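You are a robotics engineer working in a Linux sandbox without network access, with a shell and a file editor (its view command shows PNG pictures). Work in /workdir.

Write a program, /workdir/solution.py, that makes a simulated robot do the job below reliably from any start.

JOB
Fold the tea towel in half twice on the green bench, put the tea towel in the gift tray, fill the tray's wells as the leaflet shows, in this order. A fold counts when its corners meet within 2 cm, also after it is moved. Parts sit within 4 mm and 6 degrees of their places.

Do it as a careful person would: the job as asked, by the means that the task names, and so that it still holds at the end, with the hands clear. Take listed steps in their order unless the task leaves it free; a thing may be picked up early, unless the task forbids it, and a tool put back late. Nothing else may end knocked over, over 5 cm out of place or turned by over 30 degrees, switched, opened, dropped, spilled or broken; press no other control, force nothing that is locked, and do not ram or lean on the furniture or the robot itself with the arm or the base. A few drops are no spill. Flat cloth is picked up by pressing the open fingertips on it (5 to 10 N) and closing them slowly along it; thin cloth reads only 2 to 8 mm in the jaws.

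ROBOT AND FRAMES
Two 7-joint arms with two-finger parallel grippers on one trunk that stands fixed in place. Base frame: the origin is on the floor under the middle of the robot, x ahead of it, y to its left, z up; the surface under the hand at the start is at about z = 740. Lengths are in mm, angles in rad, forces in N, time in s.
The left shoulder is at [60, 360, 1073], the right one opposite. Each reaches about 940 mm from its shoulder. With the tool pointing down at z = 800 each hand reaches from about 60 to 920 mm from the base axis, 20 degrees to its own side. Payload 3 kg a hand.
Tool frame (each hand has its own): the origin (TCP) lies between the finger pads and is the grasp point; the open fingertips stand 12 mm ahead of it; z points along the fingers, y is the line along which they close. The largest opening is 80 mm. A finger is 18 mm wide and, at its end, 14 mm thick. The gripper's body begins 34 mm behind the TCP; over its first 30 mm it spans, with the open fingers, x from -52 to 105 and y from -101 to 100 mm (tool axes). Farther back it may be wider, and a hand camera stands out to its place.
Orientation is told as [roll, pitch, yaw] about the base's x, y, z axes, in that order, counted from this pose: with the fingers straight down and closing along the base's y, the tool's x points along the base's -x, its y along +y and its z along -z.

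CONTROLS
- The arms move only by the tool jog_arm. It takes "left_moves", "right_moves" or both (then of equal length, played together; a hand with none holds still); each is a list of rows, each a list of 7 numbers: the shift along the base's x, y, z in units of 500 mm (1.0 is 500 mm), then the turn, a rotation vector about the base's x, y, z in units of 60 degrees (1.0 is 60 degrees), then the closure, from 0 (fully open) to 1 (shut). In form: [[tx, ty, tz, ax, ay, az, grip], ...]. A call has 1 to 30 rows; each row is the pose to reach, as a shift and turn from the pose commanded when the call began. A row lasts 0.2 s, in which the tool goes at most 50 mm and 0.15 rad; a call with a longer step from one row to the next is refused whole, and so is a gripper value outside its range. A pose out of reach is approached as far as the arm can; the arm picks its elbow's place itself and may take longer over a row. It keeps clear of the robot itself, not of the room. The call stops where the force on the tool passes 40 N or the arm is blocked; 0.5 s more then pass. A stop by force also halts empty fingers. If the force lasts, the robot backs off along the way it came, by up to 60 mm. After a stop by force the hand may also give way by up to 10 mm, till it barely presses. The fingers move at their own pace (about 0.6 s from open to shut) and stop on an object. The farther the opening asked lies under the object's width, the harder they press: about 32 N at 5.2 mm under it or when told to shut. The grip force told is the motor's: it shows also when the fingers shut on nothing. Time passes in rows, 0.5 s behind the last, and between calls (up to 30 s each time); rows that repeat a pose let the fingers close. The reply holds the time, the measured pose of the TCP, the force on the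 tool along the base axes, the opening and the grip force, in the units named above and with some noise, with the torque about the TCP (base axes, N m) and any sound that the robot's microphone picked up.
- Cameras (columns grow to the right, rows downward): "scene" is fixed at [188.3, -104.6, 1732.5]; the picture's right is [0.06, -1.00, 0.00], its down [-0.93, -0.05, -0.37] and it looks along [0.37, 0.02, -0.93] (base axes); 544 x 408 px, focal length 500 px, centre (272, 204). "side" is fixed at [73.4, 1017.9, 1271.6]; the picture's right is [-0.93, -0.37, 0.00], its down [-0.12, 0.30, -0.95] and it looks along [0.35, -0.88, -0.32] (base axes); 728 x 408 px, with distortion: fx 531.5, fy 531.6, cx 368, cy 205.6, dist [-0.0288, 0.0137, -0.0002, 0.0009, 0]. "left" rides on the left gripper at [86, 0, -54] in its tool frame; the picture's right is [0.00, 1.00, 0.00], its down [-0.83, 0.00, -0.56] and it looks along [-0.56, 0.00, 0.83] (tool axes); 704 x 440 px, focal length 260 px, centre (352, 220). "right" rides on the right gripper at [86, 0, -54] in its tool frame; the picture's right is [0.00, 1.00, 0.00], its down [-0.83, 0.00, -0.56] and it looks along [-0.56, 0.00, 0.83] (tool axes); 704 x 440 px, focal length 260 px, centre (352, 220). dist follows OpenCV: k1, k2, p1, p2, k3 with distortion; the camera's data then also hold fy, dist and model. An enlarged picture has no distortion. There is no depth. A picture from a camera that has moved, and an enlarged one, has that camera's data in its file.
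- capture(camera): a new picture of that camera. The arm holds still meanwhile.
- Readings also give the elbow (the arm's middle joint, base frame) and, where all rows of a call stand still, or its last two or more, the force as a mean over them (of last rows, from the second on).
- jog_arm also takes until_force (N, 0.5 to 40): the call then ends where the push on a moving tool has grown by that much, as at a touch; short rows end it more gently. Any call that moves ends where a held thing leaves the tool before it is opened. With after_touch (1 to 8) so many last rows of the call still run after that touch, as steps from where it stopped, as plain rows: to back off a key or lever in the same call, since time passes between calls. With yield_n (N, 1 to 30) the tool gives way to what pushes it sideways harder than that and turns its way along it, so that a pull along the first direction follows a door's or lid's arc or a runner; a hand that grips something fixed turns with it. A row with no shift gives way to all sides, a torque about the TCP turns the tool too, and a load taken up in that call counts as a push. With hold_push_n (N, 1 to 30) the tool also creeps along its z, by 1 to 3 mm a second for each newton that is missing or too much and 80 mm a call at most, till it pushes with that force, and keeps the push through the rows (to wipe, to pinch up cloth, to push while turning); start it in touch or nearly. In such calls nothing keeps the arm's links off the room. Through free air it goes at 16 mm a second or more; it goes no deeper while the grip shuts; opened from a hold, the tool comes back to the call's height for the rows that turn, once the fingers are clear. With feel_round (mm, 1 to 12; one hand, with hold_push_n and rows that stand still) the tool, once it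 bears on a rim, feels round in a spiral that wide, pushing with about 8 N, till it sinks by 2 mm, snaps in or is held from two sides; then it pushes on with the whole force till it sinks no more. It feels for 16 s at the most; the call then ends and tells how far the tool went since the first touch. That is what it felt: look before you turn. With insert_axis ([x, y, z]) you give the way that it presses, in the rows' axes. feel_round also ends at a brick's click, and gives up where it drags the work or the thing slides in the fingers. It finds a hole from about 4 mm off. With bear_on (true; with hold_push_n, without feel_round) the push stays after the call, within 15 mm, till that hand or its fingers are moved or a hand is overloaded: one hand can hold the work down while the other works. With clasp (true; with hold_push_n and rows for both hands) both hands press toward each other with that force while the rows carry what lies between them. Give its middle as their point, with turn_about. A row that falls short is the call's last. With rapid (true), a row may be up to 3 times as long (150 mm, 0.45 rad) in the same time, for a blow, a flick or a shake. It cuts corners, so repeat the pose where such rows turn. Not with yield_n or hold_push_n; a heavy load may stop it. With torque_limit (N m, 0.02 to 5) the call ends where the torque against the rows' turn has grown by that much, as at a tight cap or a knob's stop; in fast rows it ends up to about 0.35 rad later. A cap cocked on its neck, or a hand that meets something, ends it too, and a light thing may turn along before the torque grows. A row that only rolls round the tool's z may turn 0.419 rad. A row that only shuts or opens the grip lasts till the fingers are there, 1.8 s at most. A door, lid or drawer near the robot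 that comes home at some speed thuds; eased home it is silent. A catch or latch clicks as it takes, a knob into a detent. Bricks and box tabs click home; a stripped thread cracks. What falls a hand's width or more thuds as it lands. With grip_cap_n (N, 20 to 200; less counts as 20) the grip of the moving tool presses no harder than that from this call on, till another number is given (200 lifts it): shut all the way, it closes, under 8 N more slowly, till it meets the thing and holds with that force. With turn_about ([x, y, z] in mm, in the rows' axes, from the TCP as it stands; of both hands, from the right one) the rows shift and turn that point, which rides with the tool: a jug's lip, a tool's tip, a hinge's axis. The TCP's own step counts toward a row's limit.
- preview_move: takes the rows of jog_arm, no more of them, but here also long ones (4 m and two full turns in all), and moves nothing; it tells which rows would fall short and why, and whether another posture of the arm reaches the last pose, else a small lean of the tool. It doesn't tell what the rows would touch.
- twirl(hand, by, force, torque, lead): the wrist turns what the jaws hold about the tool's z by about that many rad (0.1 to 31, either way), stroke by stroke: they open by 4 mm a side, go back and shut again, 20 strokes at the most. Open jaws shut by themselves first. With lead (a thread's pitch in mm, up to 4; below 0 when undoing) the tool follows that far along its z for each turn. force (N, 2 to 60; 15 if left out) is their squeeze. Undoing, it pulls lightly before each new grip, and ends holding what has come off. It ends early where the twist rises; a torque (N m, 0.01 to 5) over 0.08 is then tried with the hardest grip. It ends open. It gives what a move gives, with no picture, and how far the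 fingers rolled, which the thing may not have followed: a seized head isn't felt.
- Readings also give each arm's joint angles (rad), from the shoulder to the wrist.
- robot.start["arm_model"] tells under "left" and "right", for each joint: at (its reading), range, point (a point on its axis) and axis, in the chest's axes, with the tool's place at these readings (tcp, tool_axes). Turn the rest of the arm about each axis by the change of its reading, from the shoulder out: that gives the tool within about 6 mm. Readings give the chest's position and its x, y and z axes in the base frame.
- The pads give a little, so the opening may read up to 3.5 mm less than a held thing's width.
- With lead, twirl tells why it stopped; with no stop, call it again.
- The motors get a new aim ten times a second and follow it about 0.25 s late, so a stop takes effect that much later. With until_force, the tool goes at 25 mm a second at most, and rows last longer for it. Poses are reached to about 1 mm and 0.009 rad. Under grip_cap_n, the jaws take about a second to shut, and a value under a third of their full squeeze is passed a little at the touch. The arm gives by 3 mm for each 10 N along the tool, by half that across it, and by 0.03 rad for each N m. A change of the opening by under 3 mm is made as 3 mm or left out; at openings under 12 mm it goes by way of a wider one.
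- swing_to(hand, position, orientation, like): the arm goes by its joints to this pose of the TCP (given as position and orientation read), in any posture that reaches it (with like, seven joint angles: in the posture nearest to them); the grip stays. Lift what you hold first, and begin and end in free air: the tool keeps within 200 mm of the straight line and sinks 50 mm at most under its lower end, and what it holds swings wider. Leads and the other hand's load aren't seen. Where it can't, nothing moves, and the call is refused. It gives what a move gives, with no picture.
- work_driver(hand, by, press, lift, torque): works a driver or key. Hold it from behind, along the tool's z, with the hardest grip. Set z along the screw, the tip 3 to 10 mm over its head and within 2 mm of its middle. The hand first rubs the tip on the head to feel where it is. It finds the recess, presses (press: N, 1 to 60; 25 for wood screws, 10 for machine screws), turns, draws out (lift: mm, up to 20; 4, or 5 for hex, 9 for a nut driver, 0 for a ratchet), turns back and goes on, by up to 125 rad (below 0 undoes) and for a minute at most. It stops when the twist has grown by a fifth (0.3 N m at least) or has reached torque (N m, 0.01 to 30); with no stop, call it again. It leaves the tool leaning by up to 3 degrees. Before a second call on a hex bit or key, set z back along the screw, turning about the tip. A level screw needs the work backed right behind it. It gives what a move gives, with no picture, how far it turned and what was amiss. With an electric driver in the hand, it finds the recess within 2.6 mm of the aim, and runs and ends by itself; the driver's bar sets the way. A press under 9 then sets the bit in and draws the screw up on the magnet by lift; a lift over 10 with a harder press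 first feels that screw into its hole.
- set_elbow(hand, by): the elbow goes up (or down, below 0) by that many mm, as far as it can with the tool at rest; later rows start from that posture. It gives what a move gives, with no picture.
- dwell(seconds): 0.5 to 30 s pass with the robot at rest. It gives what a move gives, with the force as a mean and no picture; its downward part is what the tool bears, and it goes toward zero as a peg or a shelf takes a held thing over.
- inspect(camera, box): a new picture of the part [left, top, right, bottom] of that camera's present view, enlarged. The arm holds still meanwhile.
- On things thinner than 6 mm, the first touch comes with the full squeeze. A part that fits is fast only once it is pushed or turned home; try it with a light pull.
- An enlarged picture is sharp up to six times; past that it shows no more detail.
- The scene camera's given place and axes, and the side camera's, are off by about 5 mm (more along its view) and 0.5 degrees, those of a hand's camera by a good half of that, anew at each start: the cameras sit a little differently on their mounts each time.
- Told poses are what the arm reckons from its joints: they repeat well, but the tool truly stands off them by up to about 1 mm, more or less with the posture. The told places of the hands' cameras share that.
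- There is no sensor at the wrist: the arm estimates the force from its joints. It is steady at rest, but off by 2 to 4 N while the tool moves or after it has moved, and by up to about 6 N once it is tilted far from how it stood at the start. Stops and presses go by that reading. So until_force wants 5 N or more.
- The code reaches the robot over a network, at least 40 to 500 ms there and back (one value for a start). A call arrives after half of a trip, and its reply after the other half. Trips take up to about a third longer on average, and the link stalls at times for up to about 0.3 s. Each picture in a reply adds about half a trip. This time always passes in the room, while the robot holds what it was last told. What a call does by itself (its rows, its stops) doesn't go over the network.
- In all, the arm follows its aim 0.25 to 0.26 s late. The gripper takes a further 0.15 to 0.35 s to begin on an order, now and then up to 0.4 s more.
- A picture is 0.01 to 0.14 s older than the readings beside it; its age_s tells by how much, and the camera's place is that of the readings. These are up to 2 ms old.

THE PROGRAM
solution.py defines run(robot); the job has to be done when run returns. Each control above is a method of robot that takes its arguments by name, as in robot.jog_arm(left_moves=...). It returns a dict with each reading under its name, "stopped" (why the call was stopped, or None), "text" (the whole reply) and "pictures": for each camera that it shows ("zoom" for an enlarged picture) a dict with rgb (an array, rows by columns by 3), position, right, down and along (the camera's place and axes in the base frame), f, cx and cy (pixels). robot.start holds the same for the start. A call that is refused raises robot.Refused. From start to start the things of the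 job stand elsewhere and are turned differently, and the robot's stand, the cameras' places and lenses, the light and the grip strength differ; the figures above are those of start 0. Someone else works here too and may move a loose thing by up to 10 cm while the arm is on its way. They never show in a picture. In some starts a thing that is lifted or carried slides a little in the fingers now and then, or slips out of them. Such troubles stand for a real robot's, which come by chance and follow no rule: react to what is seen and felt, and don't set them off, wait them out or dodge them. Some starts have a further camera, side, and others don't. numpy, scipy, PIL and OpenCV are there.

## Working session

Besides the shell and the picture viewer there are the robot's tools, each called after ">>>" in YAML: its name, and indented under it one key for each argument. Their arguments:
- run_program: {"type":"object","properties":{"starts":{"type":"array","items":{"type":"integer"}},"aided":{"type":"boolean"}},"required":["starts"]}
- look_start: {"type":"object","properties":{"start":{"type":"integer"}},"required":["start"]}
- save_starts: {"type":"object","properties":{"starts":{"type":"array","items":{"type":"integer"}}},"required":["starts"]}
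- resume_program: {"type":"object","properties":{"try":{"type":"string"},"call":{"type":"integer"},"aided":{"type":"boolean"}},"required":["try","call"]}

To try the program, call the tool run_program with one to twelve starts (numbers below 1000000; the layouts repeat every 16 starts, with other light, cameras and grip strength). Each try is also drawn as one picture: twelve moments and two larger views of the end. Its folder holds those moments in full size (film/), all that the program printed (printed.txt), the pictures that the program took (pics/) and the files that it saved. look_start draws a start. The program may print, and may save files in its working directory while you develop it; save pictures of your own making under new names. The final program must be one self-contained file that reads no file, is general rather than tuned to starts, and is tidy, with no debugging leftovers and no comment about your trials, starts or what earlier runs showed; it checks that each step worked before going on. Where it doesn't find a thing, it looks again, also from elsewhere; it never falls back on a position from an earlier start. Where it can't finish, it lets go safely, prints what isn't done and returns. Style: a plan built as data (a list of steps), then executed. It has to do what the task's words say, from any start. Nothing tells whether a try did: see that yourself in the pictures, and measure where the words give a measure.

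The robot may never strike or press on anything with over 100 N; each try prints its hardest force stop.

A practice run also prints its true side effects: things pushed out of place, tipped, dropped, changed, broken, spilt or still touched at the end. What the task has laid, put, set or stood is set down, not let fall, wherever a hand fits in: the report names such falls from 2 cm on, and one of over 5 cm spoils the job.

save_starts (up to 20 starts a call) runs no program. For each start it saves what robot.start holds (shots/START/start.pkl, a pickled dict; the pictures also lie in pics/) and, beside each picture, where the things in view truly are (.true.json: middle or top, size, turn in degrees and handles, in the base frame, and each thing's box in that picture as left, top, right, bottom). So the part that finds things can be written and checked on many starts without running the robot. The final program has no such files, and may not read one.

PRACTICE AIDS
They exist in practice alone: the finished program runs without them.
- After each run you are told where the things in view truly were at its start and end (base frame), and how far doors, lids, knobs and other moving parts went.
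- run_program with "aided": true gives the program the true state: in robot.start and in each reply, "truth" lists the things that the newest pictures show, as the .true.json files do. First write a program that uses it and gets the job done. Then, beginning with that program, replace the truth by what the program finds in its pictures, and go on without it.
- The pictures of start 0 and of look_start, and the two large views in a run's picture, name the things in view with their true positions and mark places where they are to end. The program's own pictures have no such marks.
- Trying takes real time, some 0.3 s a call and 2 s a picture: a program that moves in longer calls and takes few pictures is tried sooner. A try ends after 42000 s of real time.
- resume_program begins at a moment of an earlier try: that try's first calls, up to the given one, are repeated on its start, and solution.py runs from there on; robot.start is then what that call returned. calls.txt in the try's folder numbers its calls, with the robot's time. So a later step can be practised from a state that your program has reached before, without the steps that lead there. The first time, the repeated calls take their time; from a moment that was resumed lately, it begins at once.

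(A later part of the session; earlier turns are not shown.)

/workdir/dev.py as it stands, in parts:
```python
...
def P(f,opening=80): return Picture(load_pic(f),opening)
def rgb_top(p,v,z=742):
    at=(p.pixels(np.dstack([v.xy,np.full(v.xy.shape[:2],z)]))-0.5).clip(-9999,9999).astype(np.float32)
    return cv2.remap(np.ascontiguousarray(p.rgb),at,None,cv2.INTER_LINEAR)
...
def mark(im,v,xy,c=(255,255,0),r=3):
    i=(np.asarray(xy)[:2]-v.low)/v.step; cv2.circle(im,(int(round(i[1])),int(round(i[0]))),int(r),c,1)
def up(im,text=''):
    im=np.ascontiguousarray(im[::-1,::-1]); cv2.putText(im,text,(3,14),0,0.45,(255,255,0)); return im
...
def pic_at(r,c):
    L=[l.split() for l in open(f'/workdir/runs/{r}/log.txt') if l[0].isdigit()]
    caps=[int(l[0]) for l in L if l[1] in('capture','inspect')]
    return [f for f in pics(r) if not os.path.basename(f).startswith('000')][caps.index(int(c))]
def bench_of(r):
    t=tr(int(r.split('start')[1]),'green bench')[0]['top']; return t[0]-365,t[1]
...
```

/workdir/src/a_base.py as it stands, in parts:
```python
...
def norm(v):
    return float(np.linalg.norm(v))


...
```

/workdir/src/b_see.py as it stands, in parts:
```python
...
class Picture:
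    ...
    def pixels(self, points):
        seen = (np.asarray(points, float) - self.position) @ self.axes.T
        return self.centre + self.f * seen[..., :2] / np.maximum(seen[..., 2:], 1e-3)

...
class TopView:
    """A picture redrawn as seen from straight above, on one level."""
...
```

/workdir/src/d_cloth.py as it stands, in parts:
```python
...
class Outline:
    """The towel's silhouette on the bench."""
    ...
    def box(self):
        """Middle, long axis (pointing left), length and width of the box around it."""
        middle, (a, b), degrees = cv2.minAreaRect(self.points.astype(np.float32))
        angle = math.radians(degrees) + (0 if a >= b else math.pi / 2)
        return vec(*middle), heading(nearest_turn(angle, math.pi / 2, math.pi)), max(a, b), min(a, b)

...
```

```bash
cd /workdir && cat cl.py; cat dev.py | head -70; cat views.py
```

```text
# cl.py run start call [call...]: the call's line with the corners before and after
import sys,re
run=sys.argv[1]
for a in sys.argv[2:]:
    s,cs=a.split(':')
    L=open(f'runs/{run}_start{s}/log.txt').read().split('\n')
    for c in cs.split(','):
        i=[k for k,l in enumerate(L) if l.startswith(c+' ')][0]
        b=[l for l in L[:i] if l.startswith('      ')][-1]; n=L[i+1] if L[i+1].startswith('      ') else b
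        P=lambda l:[[int(float(v)) for v in x.split()] for x in re.findall(r'\[([^\]]*)\]',l)]
        m=re.findall(r'\| [lr] (\[[^\]]*\]) (F\[[^\]]*\]) (w\S+)',L[i])
        print(s,c,' | '.join(' '.join(x) for x in m),L[i].split('|')[0].split('t=')[-1][4:60],'::',' '.join(f"({p[0]},{p[1]}){q[0]-p[0]:+d},{q[1]-p[1]:+d}" for p,q in zip(P(b),P(n))))
import glob,re,os,sys,json
from common import load_pic, sheet, truth
import numpy as np, cv2
for f in sorted(glob.glob('/workdir/src/[a-y]_*.py')): exec(compile(open(f).read(),f,'exec'))
def pics(run,name=''):
    return [f for f in sorted(glob.glob(f'/workdir/runs/{run}/pics/*.png')) if name in os.path.basename(f)]
def P(f,opening=80): return Picture(load_pic(f),opening)
def rgb_top(p,v,z=742):
    at=(p.pixels(np.dstack([v.xy,np.full(v.xy.shape[:2],z)]))-0.5).clip(-9999,9999).astype(np.float32)
    return cv2.remap(np.ascontiguousarray(p.rgb),at,None,cv2.INTER_LINEAR)
def outline(im,m,c=(255,0,0)):
    im=np.ascontiguousarray(im); cs,_=cv2.findContours(m.astype(np.uint8),cv2.RETR_LIST,cv2.CHAIN_APPROX_NONE); cv2.drawContours(im,cs,-1,c,1); return im
def mark(im,v,xy,c=(255,255,0),r=3):
    i=(np.asarray(xy)[:2]-v.low)/v.step; cv2.circle(im,(int(round(i[1])),int(round(i[0]))),int(r),c,1)
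def up(im,text=''):
    im=np.ascontiguousarray(im[::-1,::-1]); cv2.putText(im,text,(3,14),0,0.45,(255,255,0)); return im
def tr(s,name): return [t for t in truth(s%16) if t['name']==name]
def pic_at(r,c):
    L=[l.split() for l in open(f'/workdir/runs/{r}/log.txt') if l[0].isdigit()]
    caps=[int(l[0]) for l in L if l[1] in('capture','inspect')]
    return [f for f in pics(r) if not os.path.basename(f).startswith('000')][caps.index(int(c))]
def bench_of(r):
    t=tr(int(r.split('start')[1]),'green bench')[0]['top']; return t[0]-365,t[1]
def dpics(s,run='028'):
    return [f for f in sorted(glob.glob(f'/workdir/data/{run}_start{s}/pics/*.png')) if not os.path.basename(f).startswith('000')]
DS=[1,2,3,5,7,8,10,11,12,14]
# views.py run cols [starts]
import sys,glob,cv2,numpy as np
cols=int(sys.argv[2]); rows=[]
for f in sorted(glob.glob(f'/workdir/runs/{sys.argv[1]}_start*/views.png')):
    s=f.split('start')[1].split('/')[0]
    if len(sys.argv)>3 and s not in sys.argv[3].split(','): continue
    im=cv2.imread(f); n=im.shape[1]//265; im=np.hstack([im,np.zeros((200,265*(-n%cols),3),np.uint8)])
    for k in range(0,im.shape[1],265*cols): r=im[:,k:k+265*cols].copy(); cv2.putText(r,s,(3,195),0,0.6,(255,255,255),2); rows.append(r)
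cv2.imwrite('/workdir/v/a.png',np.vstack(rows)); print(len(rows))
```

```bash
cd /workdir && cat > tv.py <<'E'
# tv.py run cols step start:call,call ... : top views at these calls, with true corners
from dev import *
run,cols,step=sys.argv[1],int(sys.argv[2]),float(sys.argv[3]); ims=[]
def corners_at(r,c):
    L=open(f'runs/{r}/log.txt').read().split('\n'); i=[k for k,l in enumerate(L) if l.startswith(f'{c} ')][0]
    b=[l for l in L[:i+2] if l.startswith('      ')]
    return np.array([[float(v) for v in x.split()] for x in re.findall(r'\[([^\]]*)\]',b[-1])]) if b else None
if __name__=='__main__':
  for a in sys.argv[4:]:
    s,cs=a.split(':'); r=f'{run}_start{s}'; near,by=bench_of(r)
    for c in cs.split(','):
        p=P(pic_at(r,c)); o=Outline(TopView(p,(near-20,by-640),(near+428,by+660),step=1.5)); m=o.box()[0]
        v=TopView(p,m-(180,245),m+(180,245),step=step); im=np.clip(rgb_top(p,v)*1.2,0,255).astype(np.uint8)[:int(360/step),:int(490/step)].copy()
        C=corners_at(r,c)
        for q in ([] if C is None else C): mark(im,v,q,(255,0,0),3)
        ims.append(up(im,f'{s}#{c}'))
  ims+=[ims[0]*0]*(-len(ims)%cols); cv2.imwrite('v/a.png',np.vstack([np.hstack(ims[i:i+cols]) for i in range(0,len(ims),cols)])[...,::-1])
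E
python tv.py 067 4 1.1 49:230,447 50:221,286,325,364 54:280,323,380,447 56:201,226,251,320 58:255,337
```

```text
(no output)
```

View /workdir/v/a.png

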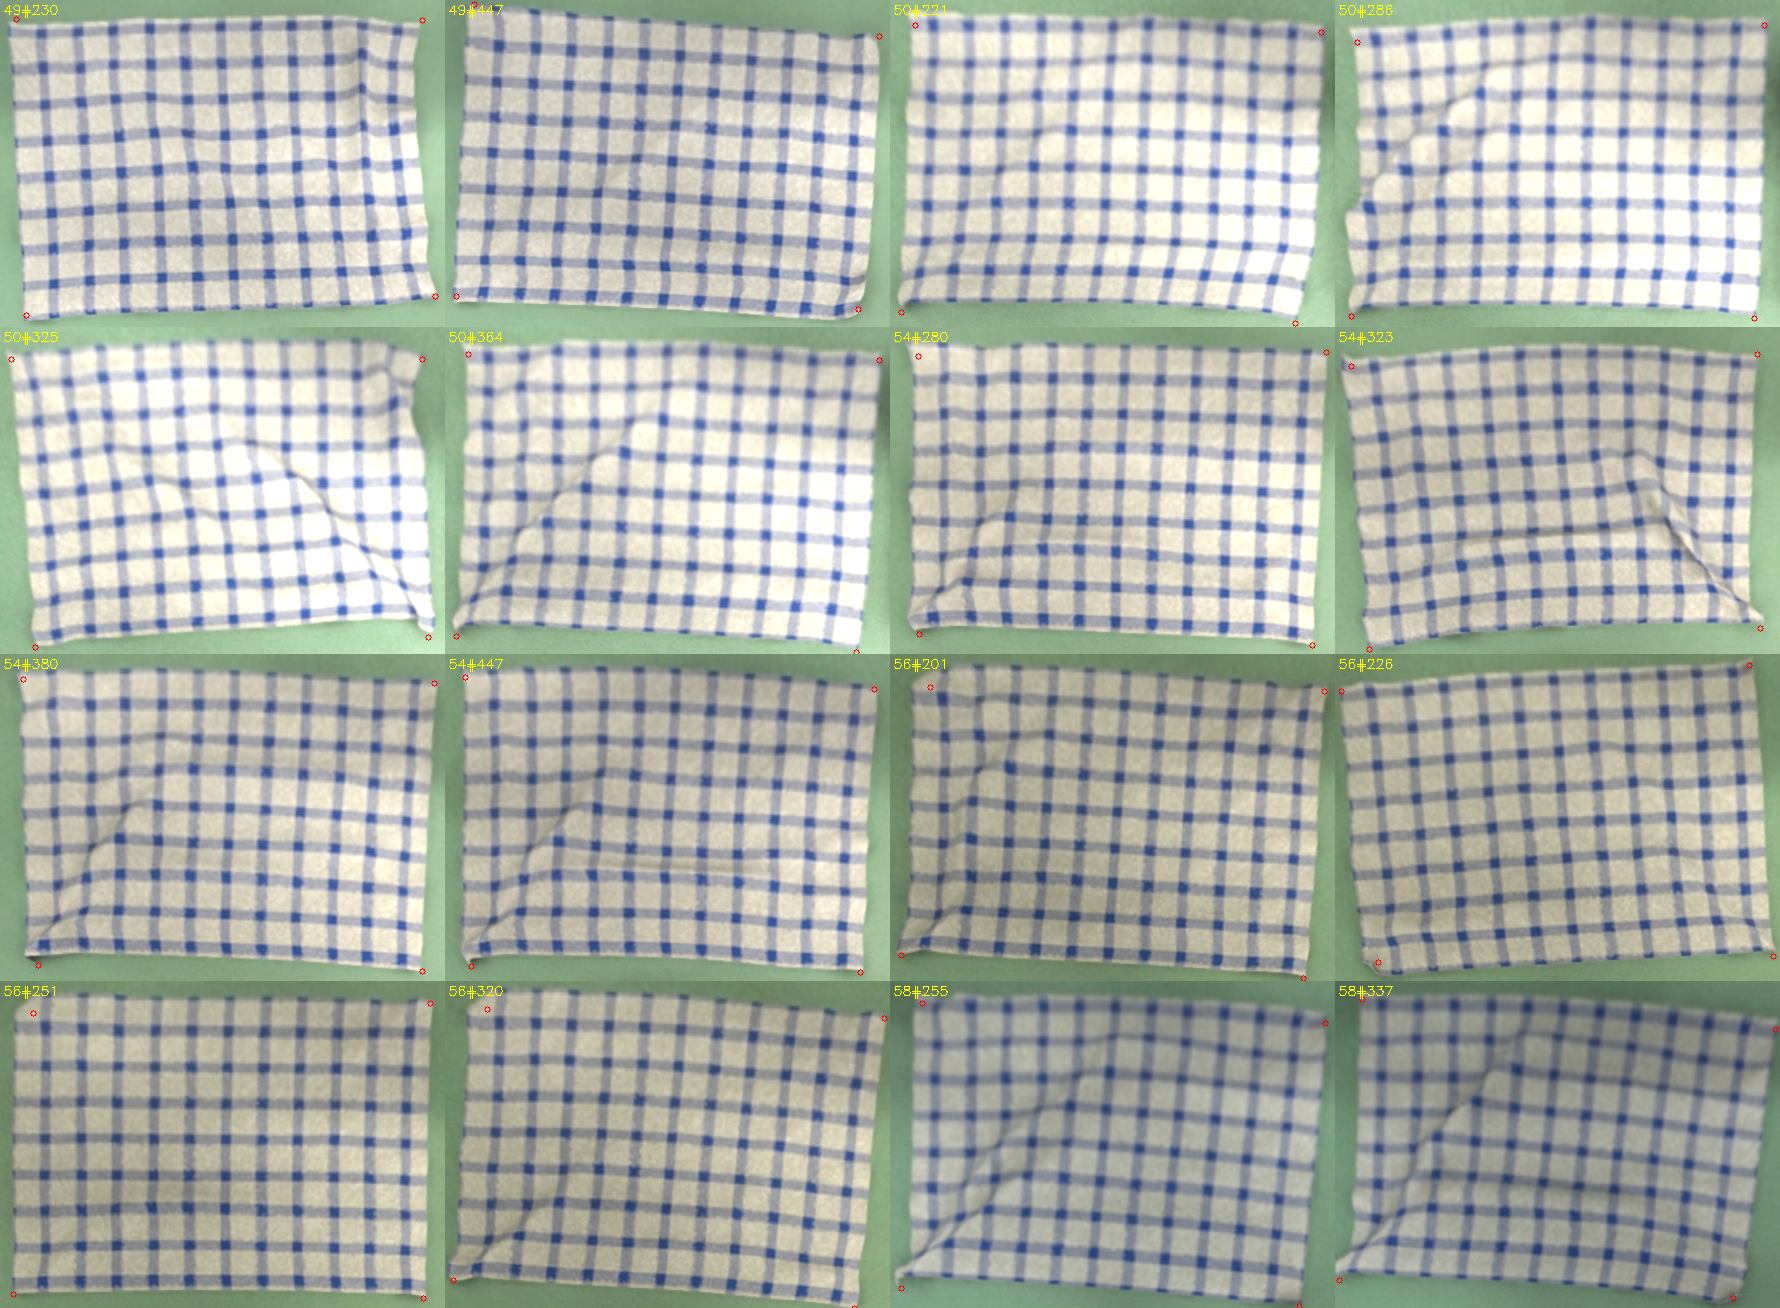

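```bash
cd /workdir && cat > up.py <<'E'
import sys,re,glob
import numpy as np
for d in sorted(glob.glob(f'runs/{sys.argv[1]}_start*')):
    L=open(d+'/log.txt').read().split('\n')
    for i,l in enumerate(L):
        if re.match(r'\d+ jog_arm \S*lay_afresh>press',l):
            prev=[x for x in L[:i] if ' jog_arm ' in x][-1]
            g=lambda l:re.findall(r'\| [lr] \[\S+ \S+ (\S+)\] F\[(\S+) (\S+) (\S+)\] w(\S+)',l)
            t=lambda l:float(re.search(r't=(\d+)',l)[1])
            res=[x for x in L[i:] if x.startswith('##') and 'lay_afresh' in x][0]
            print(d[-2:],l.split()[0],' '.join(f"z{a[0]}f{a[3]}>z{b[0]}F{b[1]},{b[2]},{b[3]}" for a,b in zip(g(prev),g(l))),res[res.index(' N'):])
E
python up.py 067 | head -60
```

```text
48 178 z763f-2>z754F0,-1,2 z760f0>z753F1,2,5  N42 F19 R61 L12 z[0,0,10,0] 
48 219 z763f-1>z754F1,-2,4 z760f0>z755F1,1,1  N32 F-0 R23 L4 z[9,11,0,7] 
48 243 z764f0>z754F1,-1,3 z760f0>z754F-2,2,2  N26 F17 R44 L21 z[0,0,0,0] 
48 383 z764f-1>z754F-1,-3,6 z761f0>z753F-1,6,4  N-3 F34 R55 L3 z[0,0,0,0] 
48 425 z764f0>z754F-1,-5,12 z760f-0>z754F0,5,4  N41 F-2 R20 L10 z[10,12,5,13] 
49 227 z763f2>z757F-0,-1,0 z761f-1>z754F-0,3,6  N-0 F3 R16 L-5 z[10,0,0,7] 
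49 419 z764f-0>z754F0,-2,5 z760f-1>z758F-1,2,-2  N4 F15 R90 L-1 z[0,5,0,7] 
49 443 z763f1>z754F1,-2,4 z759f-0>z755F-1,3,2  N8 F4 R19 L-2 z[11,0,0,6] 
50 178 z763f1>z755F2,-2,5 z760f2>z755F0,2,3  N13 F8 R51 L90 z[0,0,0,0] 
50 218 z763f-0>z754F0,-2,3 z762f1>z755F-1,4,5  N17 F3 R-1 L5 z[0,0,0,11] 
50 242 z764f0>z754F2,-5,7 z761f1>z754F-0,5,4  N5 F64 R2 L118 z[0,0,1,11] 
50 281 z763f-0>z754F1,-3,6 z761f0>z755F0,6,5  N7 F2 R-2 L18 z[0,3,2,12] 
50 322 z763f0>z757F-0,1,-0 z760f1>z754F0,2,3  N19 F-2 R15 L2 z[9,0,0,8] 
50 361 z764f-1>z754F0,-1,4 z761f1>z755F1,4,4  N10 F-2 R-3 L10 z[0,1,2,9] 
51 461 z763f2>z755F-0,-2,2 z762f1>z754F0,3,8  N71 F3 R80 L67 z[1,11,0,3] 
51 486 z762f1>z754F-0,-4,5 z760f0>z754F-0,2,5  N-71 F286 R6 L26 z[5,19,11,17] 
52 176 z763f2>z758F0,-2,0 z761f1>z754F0,3,5  N35 F-3 R19 L74 z[10,0,0,0] 
52 341 z764f2>z758F-0,-3,0 z764f6>z756F-0,2,1  N59 F63 R118 L7 z[0,3,0,15] 
52 398 z763f2>z758F-0,-2,0 z761f-0>z754F-1,3,5  N19 F8 R13 L22 z[5,0,0,6] 
52 440 z762f1>z756F1,-1,0 z760f2>z752F-1,3,4  N23 F6 R84 L92 z[0,1,6,14] 
53 182 z763f-0>z754F-1,-2,2 z761f-2>z754F0,2,6  N6 F1 R6 L-1 z[9,0,17,10] FLAT
53 406 z764f-1>z754F0,0,3 z761f-1>z754F-0,2,4  N16 F-0 R28 L3 z[7,0,0,7] 
54 277 z763f2>z759F0,1,1 z761f2>z754F-1,3,5  N17 F1 R-2 L14 z[4,0,3,20] 
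54 320 z764f2>z757F0,1,2 z762f0>z754F-1,2,0  N20 F3 R18 L8 z[22,0,1,14] 
54 345 z764f2>z761F-0,-0,3 z762f1>z754F-2,2,4  N18 F-1 R2 L6 z[2,0,6,10] FLAT
54 377 z764f3>z761F-0,-2,3 z761f2>z754F1,2,2  N27 F-2 R3 L6 z[1,0,8,11] 
54 402 z763f3>z760F0,-0,3 z760f2>z754F-2,4,3  N13 F3 R-3 L63 z[0,1,5,12] 
54 444 z764f2>z760F-1,1,2 z762f1>z754F-1,3,4  N22 F-0 R9 L2 z[10,0,7,9] 
55 343 z764f-0>z754F0,1,0 z760f1>z754F-0,5,6  N20 F8 R7 L14 z[0,0,1,8] 
55 401 z764f-1>z754F0,-3,4 z760f-1>z754F-0,4,4  N20 F16 R1 L8 z[12,8,1,12] 
55 445 z764f-1>z754F-1,-6,8 z760f-1>z755F1,7,3  N46 F33 R3 L58 z[0,4,1,0] 
55 470 z763f0>z755F1,-0,-0 z760f-2>z754F-1,5,5  N34 F27 R-1 L81 z[11,9,13,11] 
56 198 z763f2>z756F1,-2,1 z762f1>z755F2,1,1  N6 F16 R4 L23 z[1,8,5,0] 
56 223 z764f2>z757F-0,-1,1 z761f0>z754F0,1,6  N16 F0 R-1 L19 z[9,15,7,0] 
56 248 z764f1>z755F0,-1,1 z760f2>z754F2,2,4  N-1 F13 R-4 L10 z[2,0,1,0] 
56 273 z764f2>z757F-0,-1,0 z762f2>z755F2,2,0  N34 F49 R1 L92 z[6,18,4,2] 
56 317 z764f2>z754F-0,-3,2 z761f2>z755F2,3,2  N8 F13 R-1 L20 z[0,4,0,0] 
56 358 z764f2>z758F-1,-1,2 z760f1>z754F2,1,2  N56 F-1 R4 L33 z[9,11,3,6] 
56 434 z764f2>z759F1,-2,0 z762f-0>z754F2,2,6  N12 F12 R54 L7 z[9,0,19,5] 
57 335 z763f-1>z754F2,-5,3 z762f2>z754F-2,2,5  N21 F11 R27 L11 z[16,14,0,17] 
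57 426 z764f-1>z754F3,-6,4 z761f-0>z754F-1,3,4  N14 F32 R32 L3 z[1,0,0,4] 
57 465 z763f-2>z754F2,-8,8 z761f-0>z754F-1,4,4  N32 F4 R25 L6 z[21,0,6,18] 
58 210 z762f0>z755F-1,-2,4 z762f1>z754F0,4,3  N59 F34 R52 L20 z[0,0,3,7] 
58 252 z764f-0>z754F-0,-1,9 z763f1>z755F-2,1,1  N13 F6 R7 L5 z[13,6,4,7] 
58 293 z763f1>z758F-1,-1,-0 z760f1>z754F1,4,7  N13 F16 R26 L74 z[0,3,0,8] 
58 334 z764f-0>z754F0,-1,10 z760f1>z754F-1,2,3  N16 F-5 R21 L10 z[17,2,8,4] 
58 359 z764f-2>z755F-2,-2,4 z759f2>z754F-0,2,5  N2 F2 R50 L37 z[0,0,0,8] 
58 402 z763f-0>z754F-2,-2,4 z759f3>z754F-0,5,4  N18 F30 R8 L131 z[11,4,7,4] 
59 259 z763f-0>z754F2,-7,4 z762f0>z753F-1,4,3  N6 F33 R49 L1 z[20,0,0,8] 
59 298 z763f-1>z754F-0,-4,5 z761f2>z754F-2,1,4  N6 F93 R81 L-0 z[4,10,5,0] 
59 322 z764f-0>z754F-0,-5,5 z761f-1>z754F-0,3,4  N-4 F24 R39 L65 z[1,0,0,3] 
59 362 z764f1>z754F1,-3,2 z761f-0>z753F-0,2,5  N15 F-7 R10 L4 z[18,13,0,0] 
59 386 z764f-1>z754F-1,-5,5 z760f0>z753F0,2,6  N1 F30 R30 L67 z[14,0,0,0] 
59 411 z764f-1>z754F1,-4,-0 z760f-1>z753F0,3,4  N16 F-6 R21 L2 z[18,12,0,8] 
```

```bash
cd /workdir && python tv.py 067 5 1.3 56:172,187,201,212,226,237,251,262,277,288 59:336,365,376,390,401 55:346,357,404,415,448
```

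```text
(no output)
```

View /workdir/v/a.png

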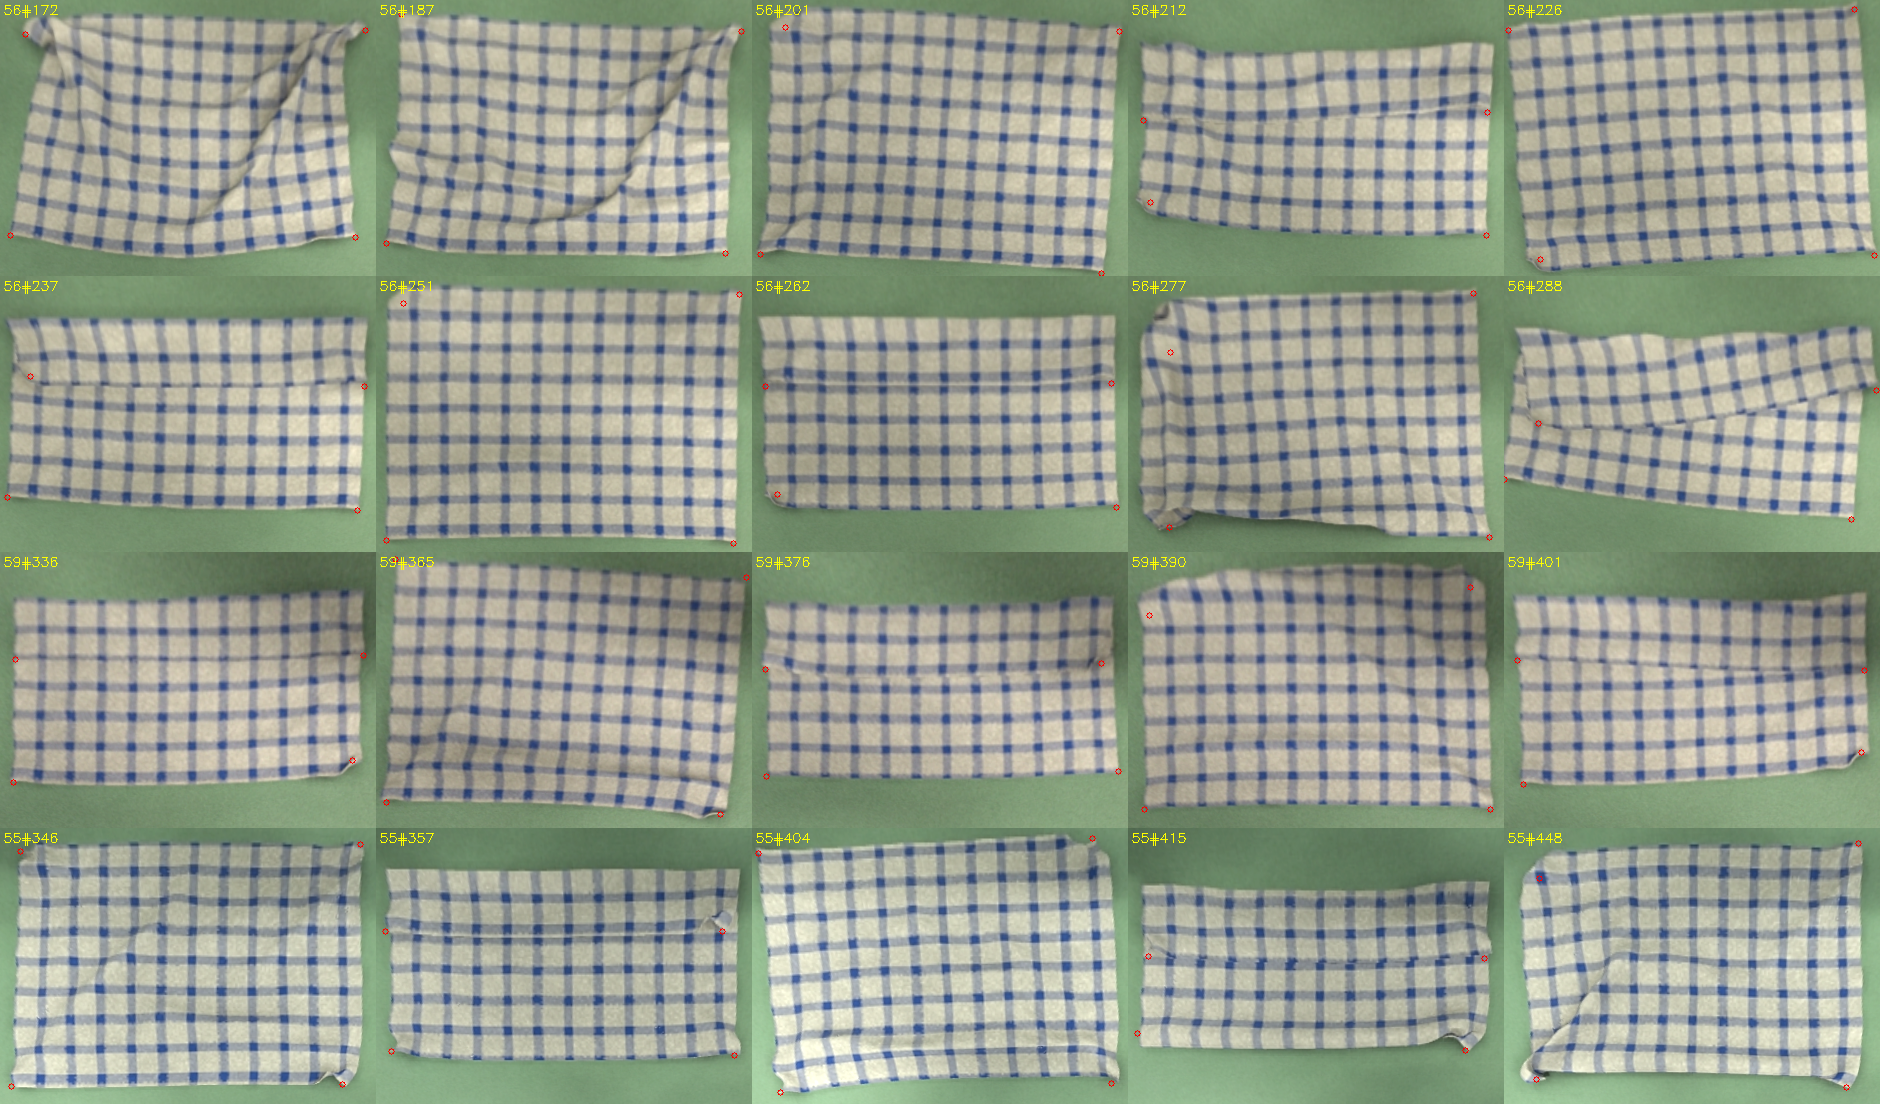

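```bash
cd /workdir && cat > cv_.py <<'E'
# cv_.py run starts: close looks at corners (lay_afresh), cropped round the nearest true corner
import sys; sys.argv=[sys.argv[0],sys.argv[1],'1','1']+sys.argv[2:]
from tv import *
rows=[]
for s in sys.argv[4].split(','):
    r=f'{run}_start{s}'; ims=[]
    for l in open(f'runs/{r}/log.txt'):
        if 'capture' in l and 'lay_afresh>close_look' in l:
            c=l.split()[0]; p=P(pic_at(r,c)); C=corners_at(r,c); q=C[np.argmin(np.linalg.norm(C[:,:2]-p.position[:2],axis=1)+0.5*C[:,0])]
            if q[2]<749: continue
            u=p.pixels(q).astype(int); im=np.pad(p.rgb,((60,60),(60,60),(0,0)))[u[1]+15:u[1]+105,u[0]+15:u[0]+105]
            im=cv2.resize(im,(270,270),interpolation=cv2.INTER_CUBIC); im=np.clip(im*(235/np.percentile(im,99)),0,255).astype(np.uint8); cv2.circle(im,(135,135),4,(255,0,0),1); cv2.putText(im,f'{s}#{c} z{q[2]-741:.0f}',(3,14),0,0.5,(255,255,0)); ims.append(im)
    rows+=ims[:4]
rows+=[rows[0]*0]*(-len(rows)%6); cv2.imwrite('v/a.png',np.vstack([np.hstack(rows[i:i+6]) for i in range(0,len(rows),6)])[...,::-1])
E
python cv_.py 067 48,55,56,57,58,59
```

```text
(no output)
```

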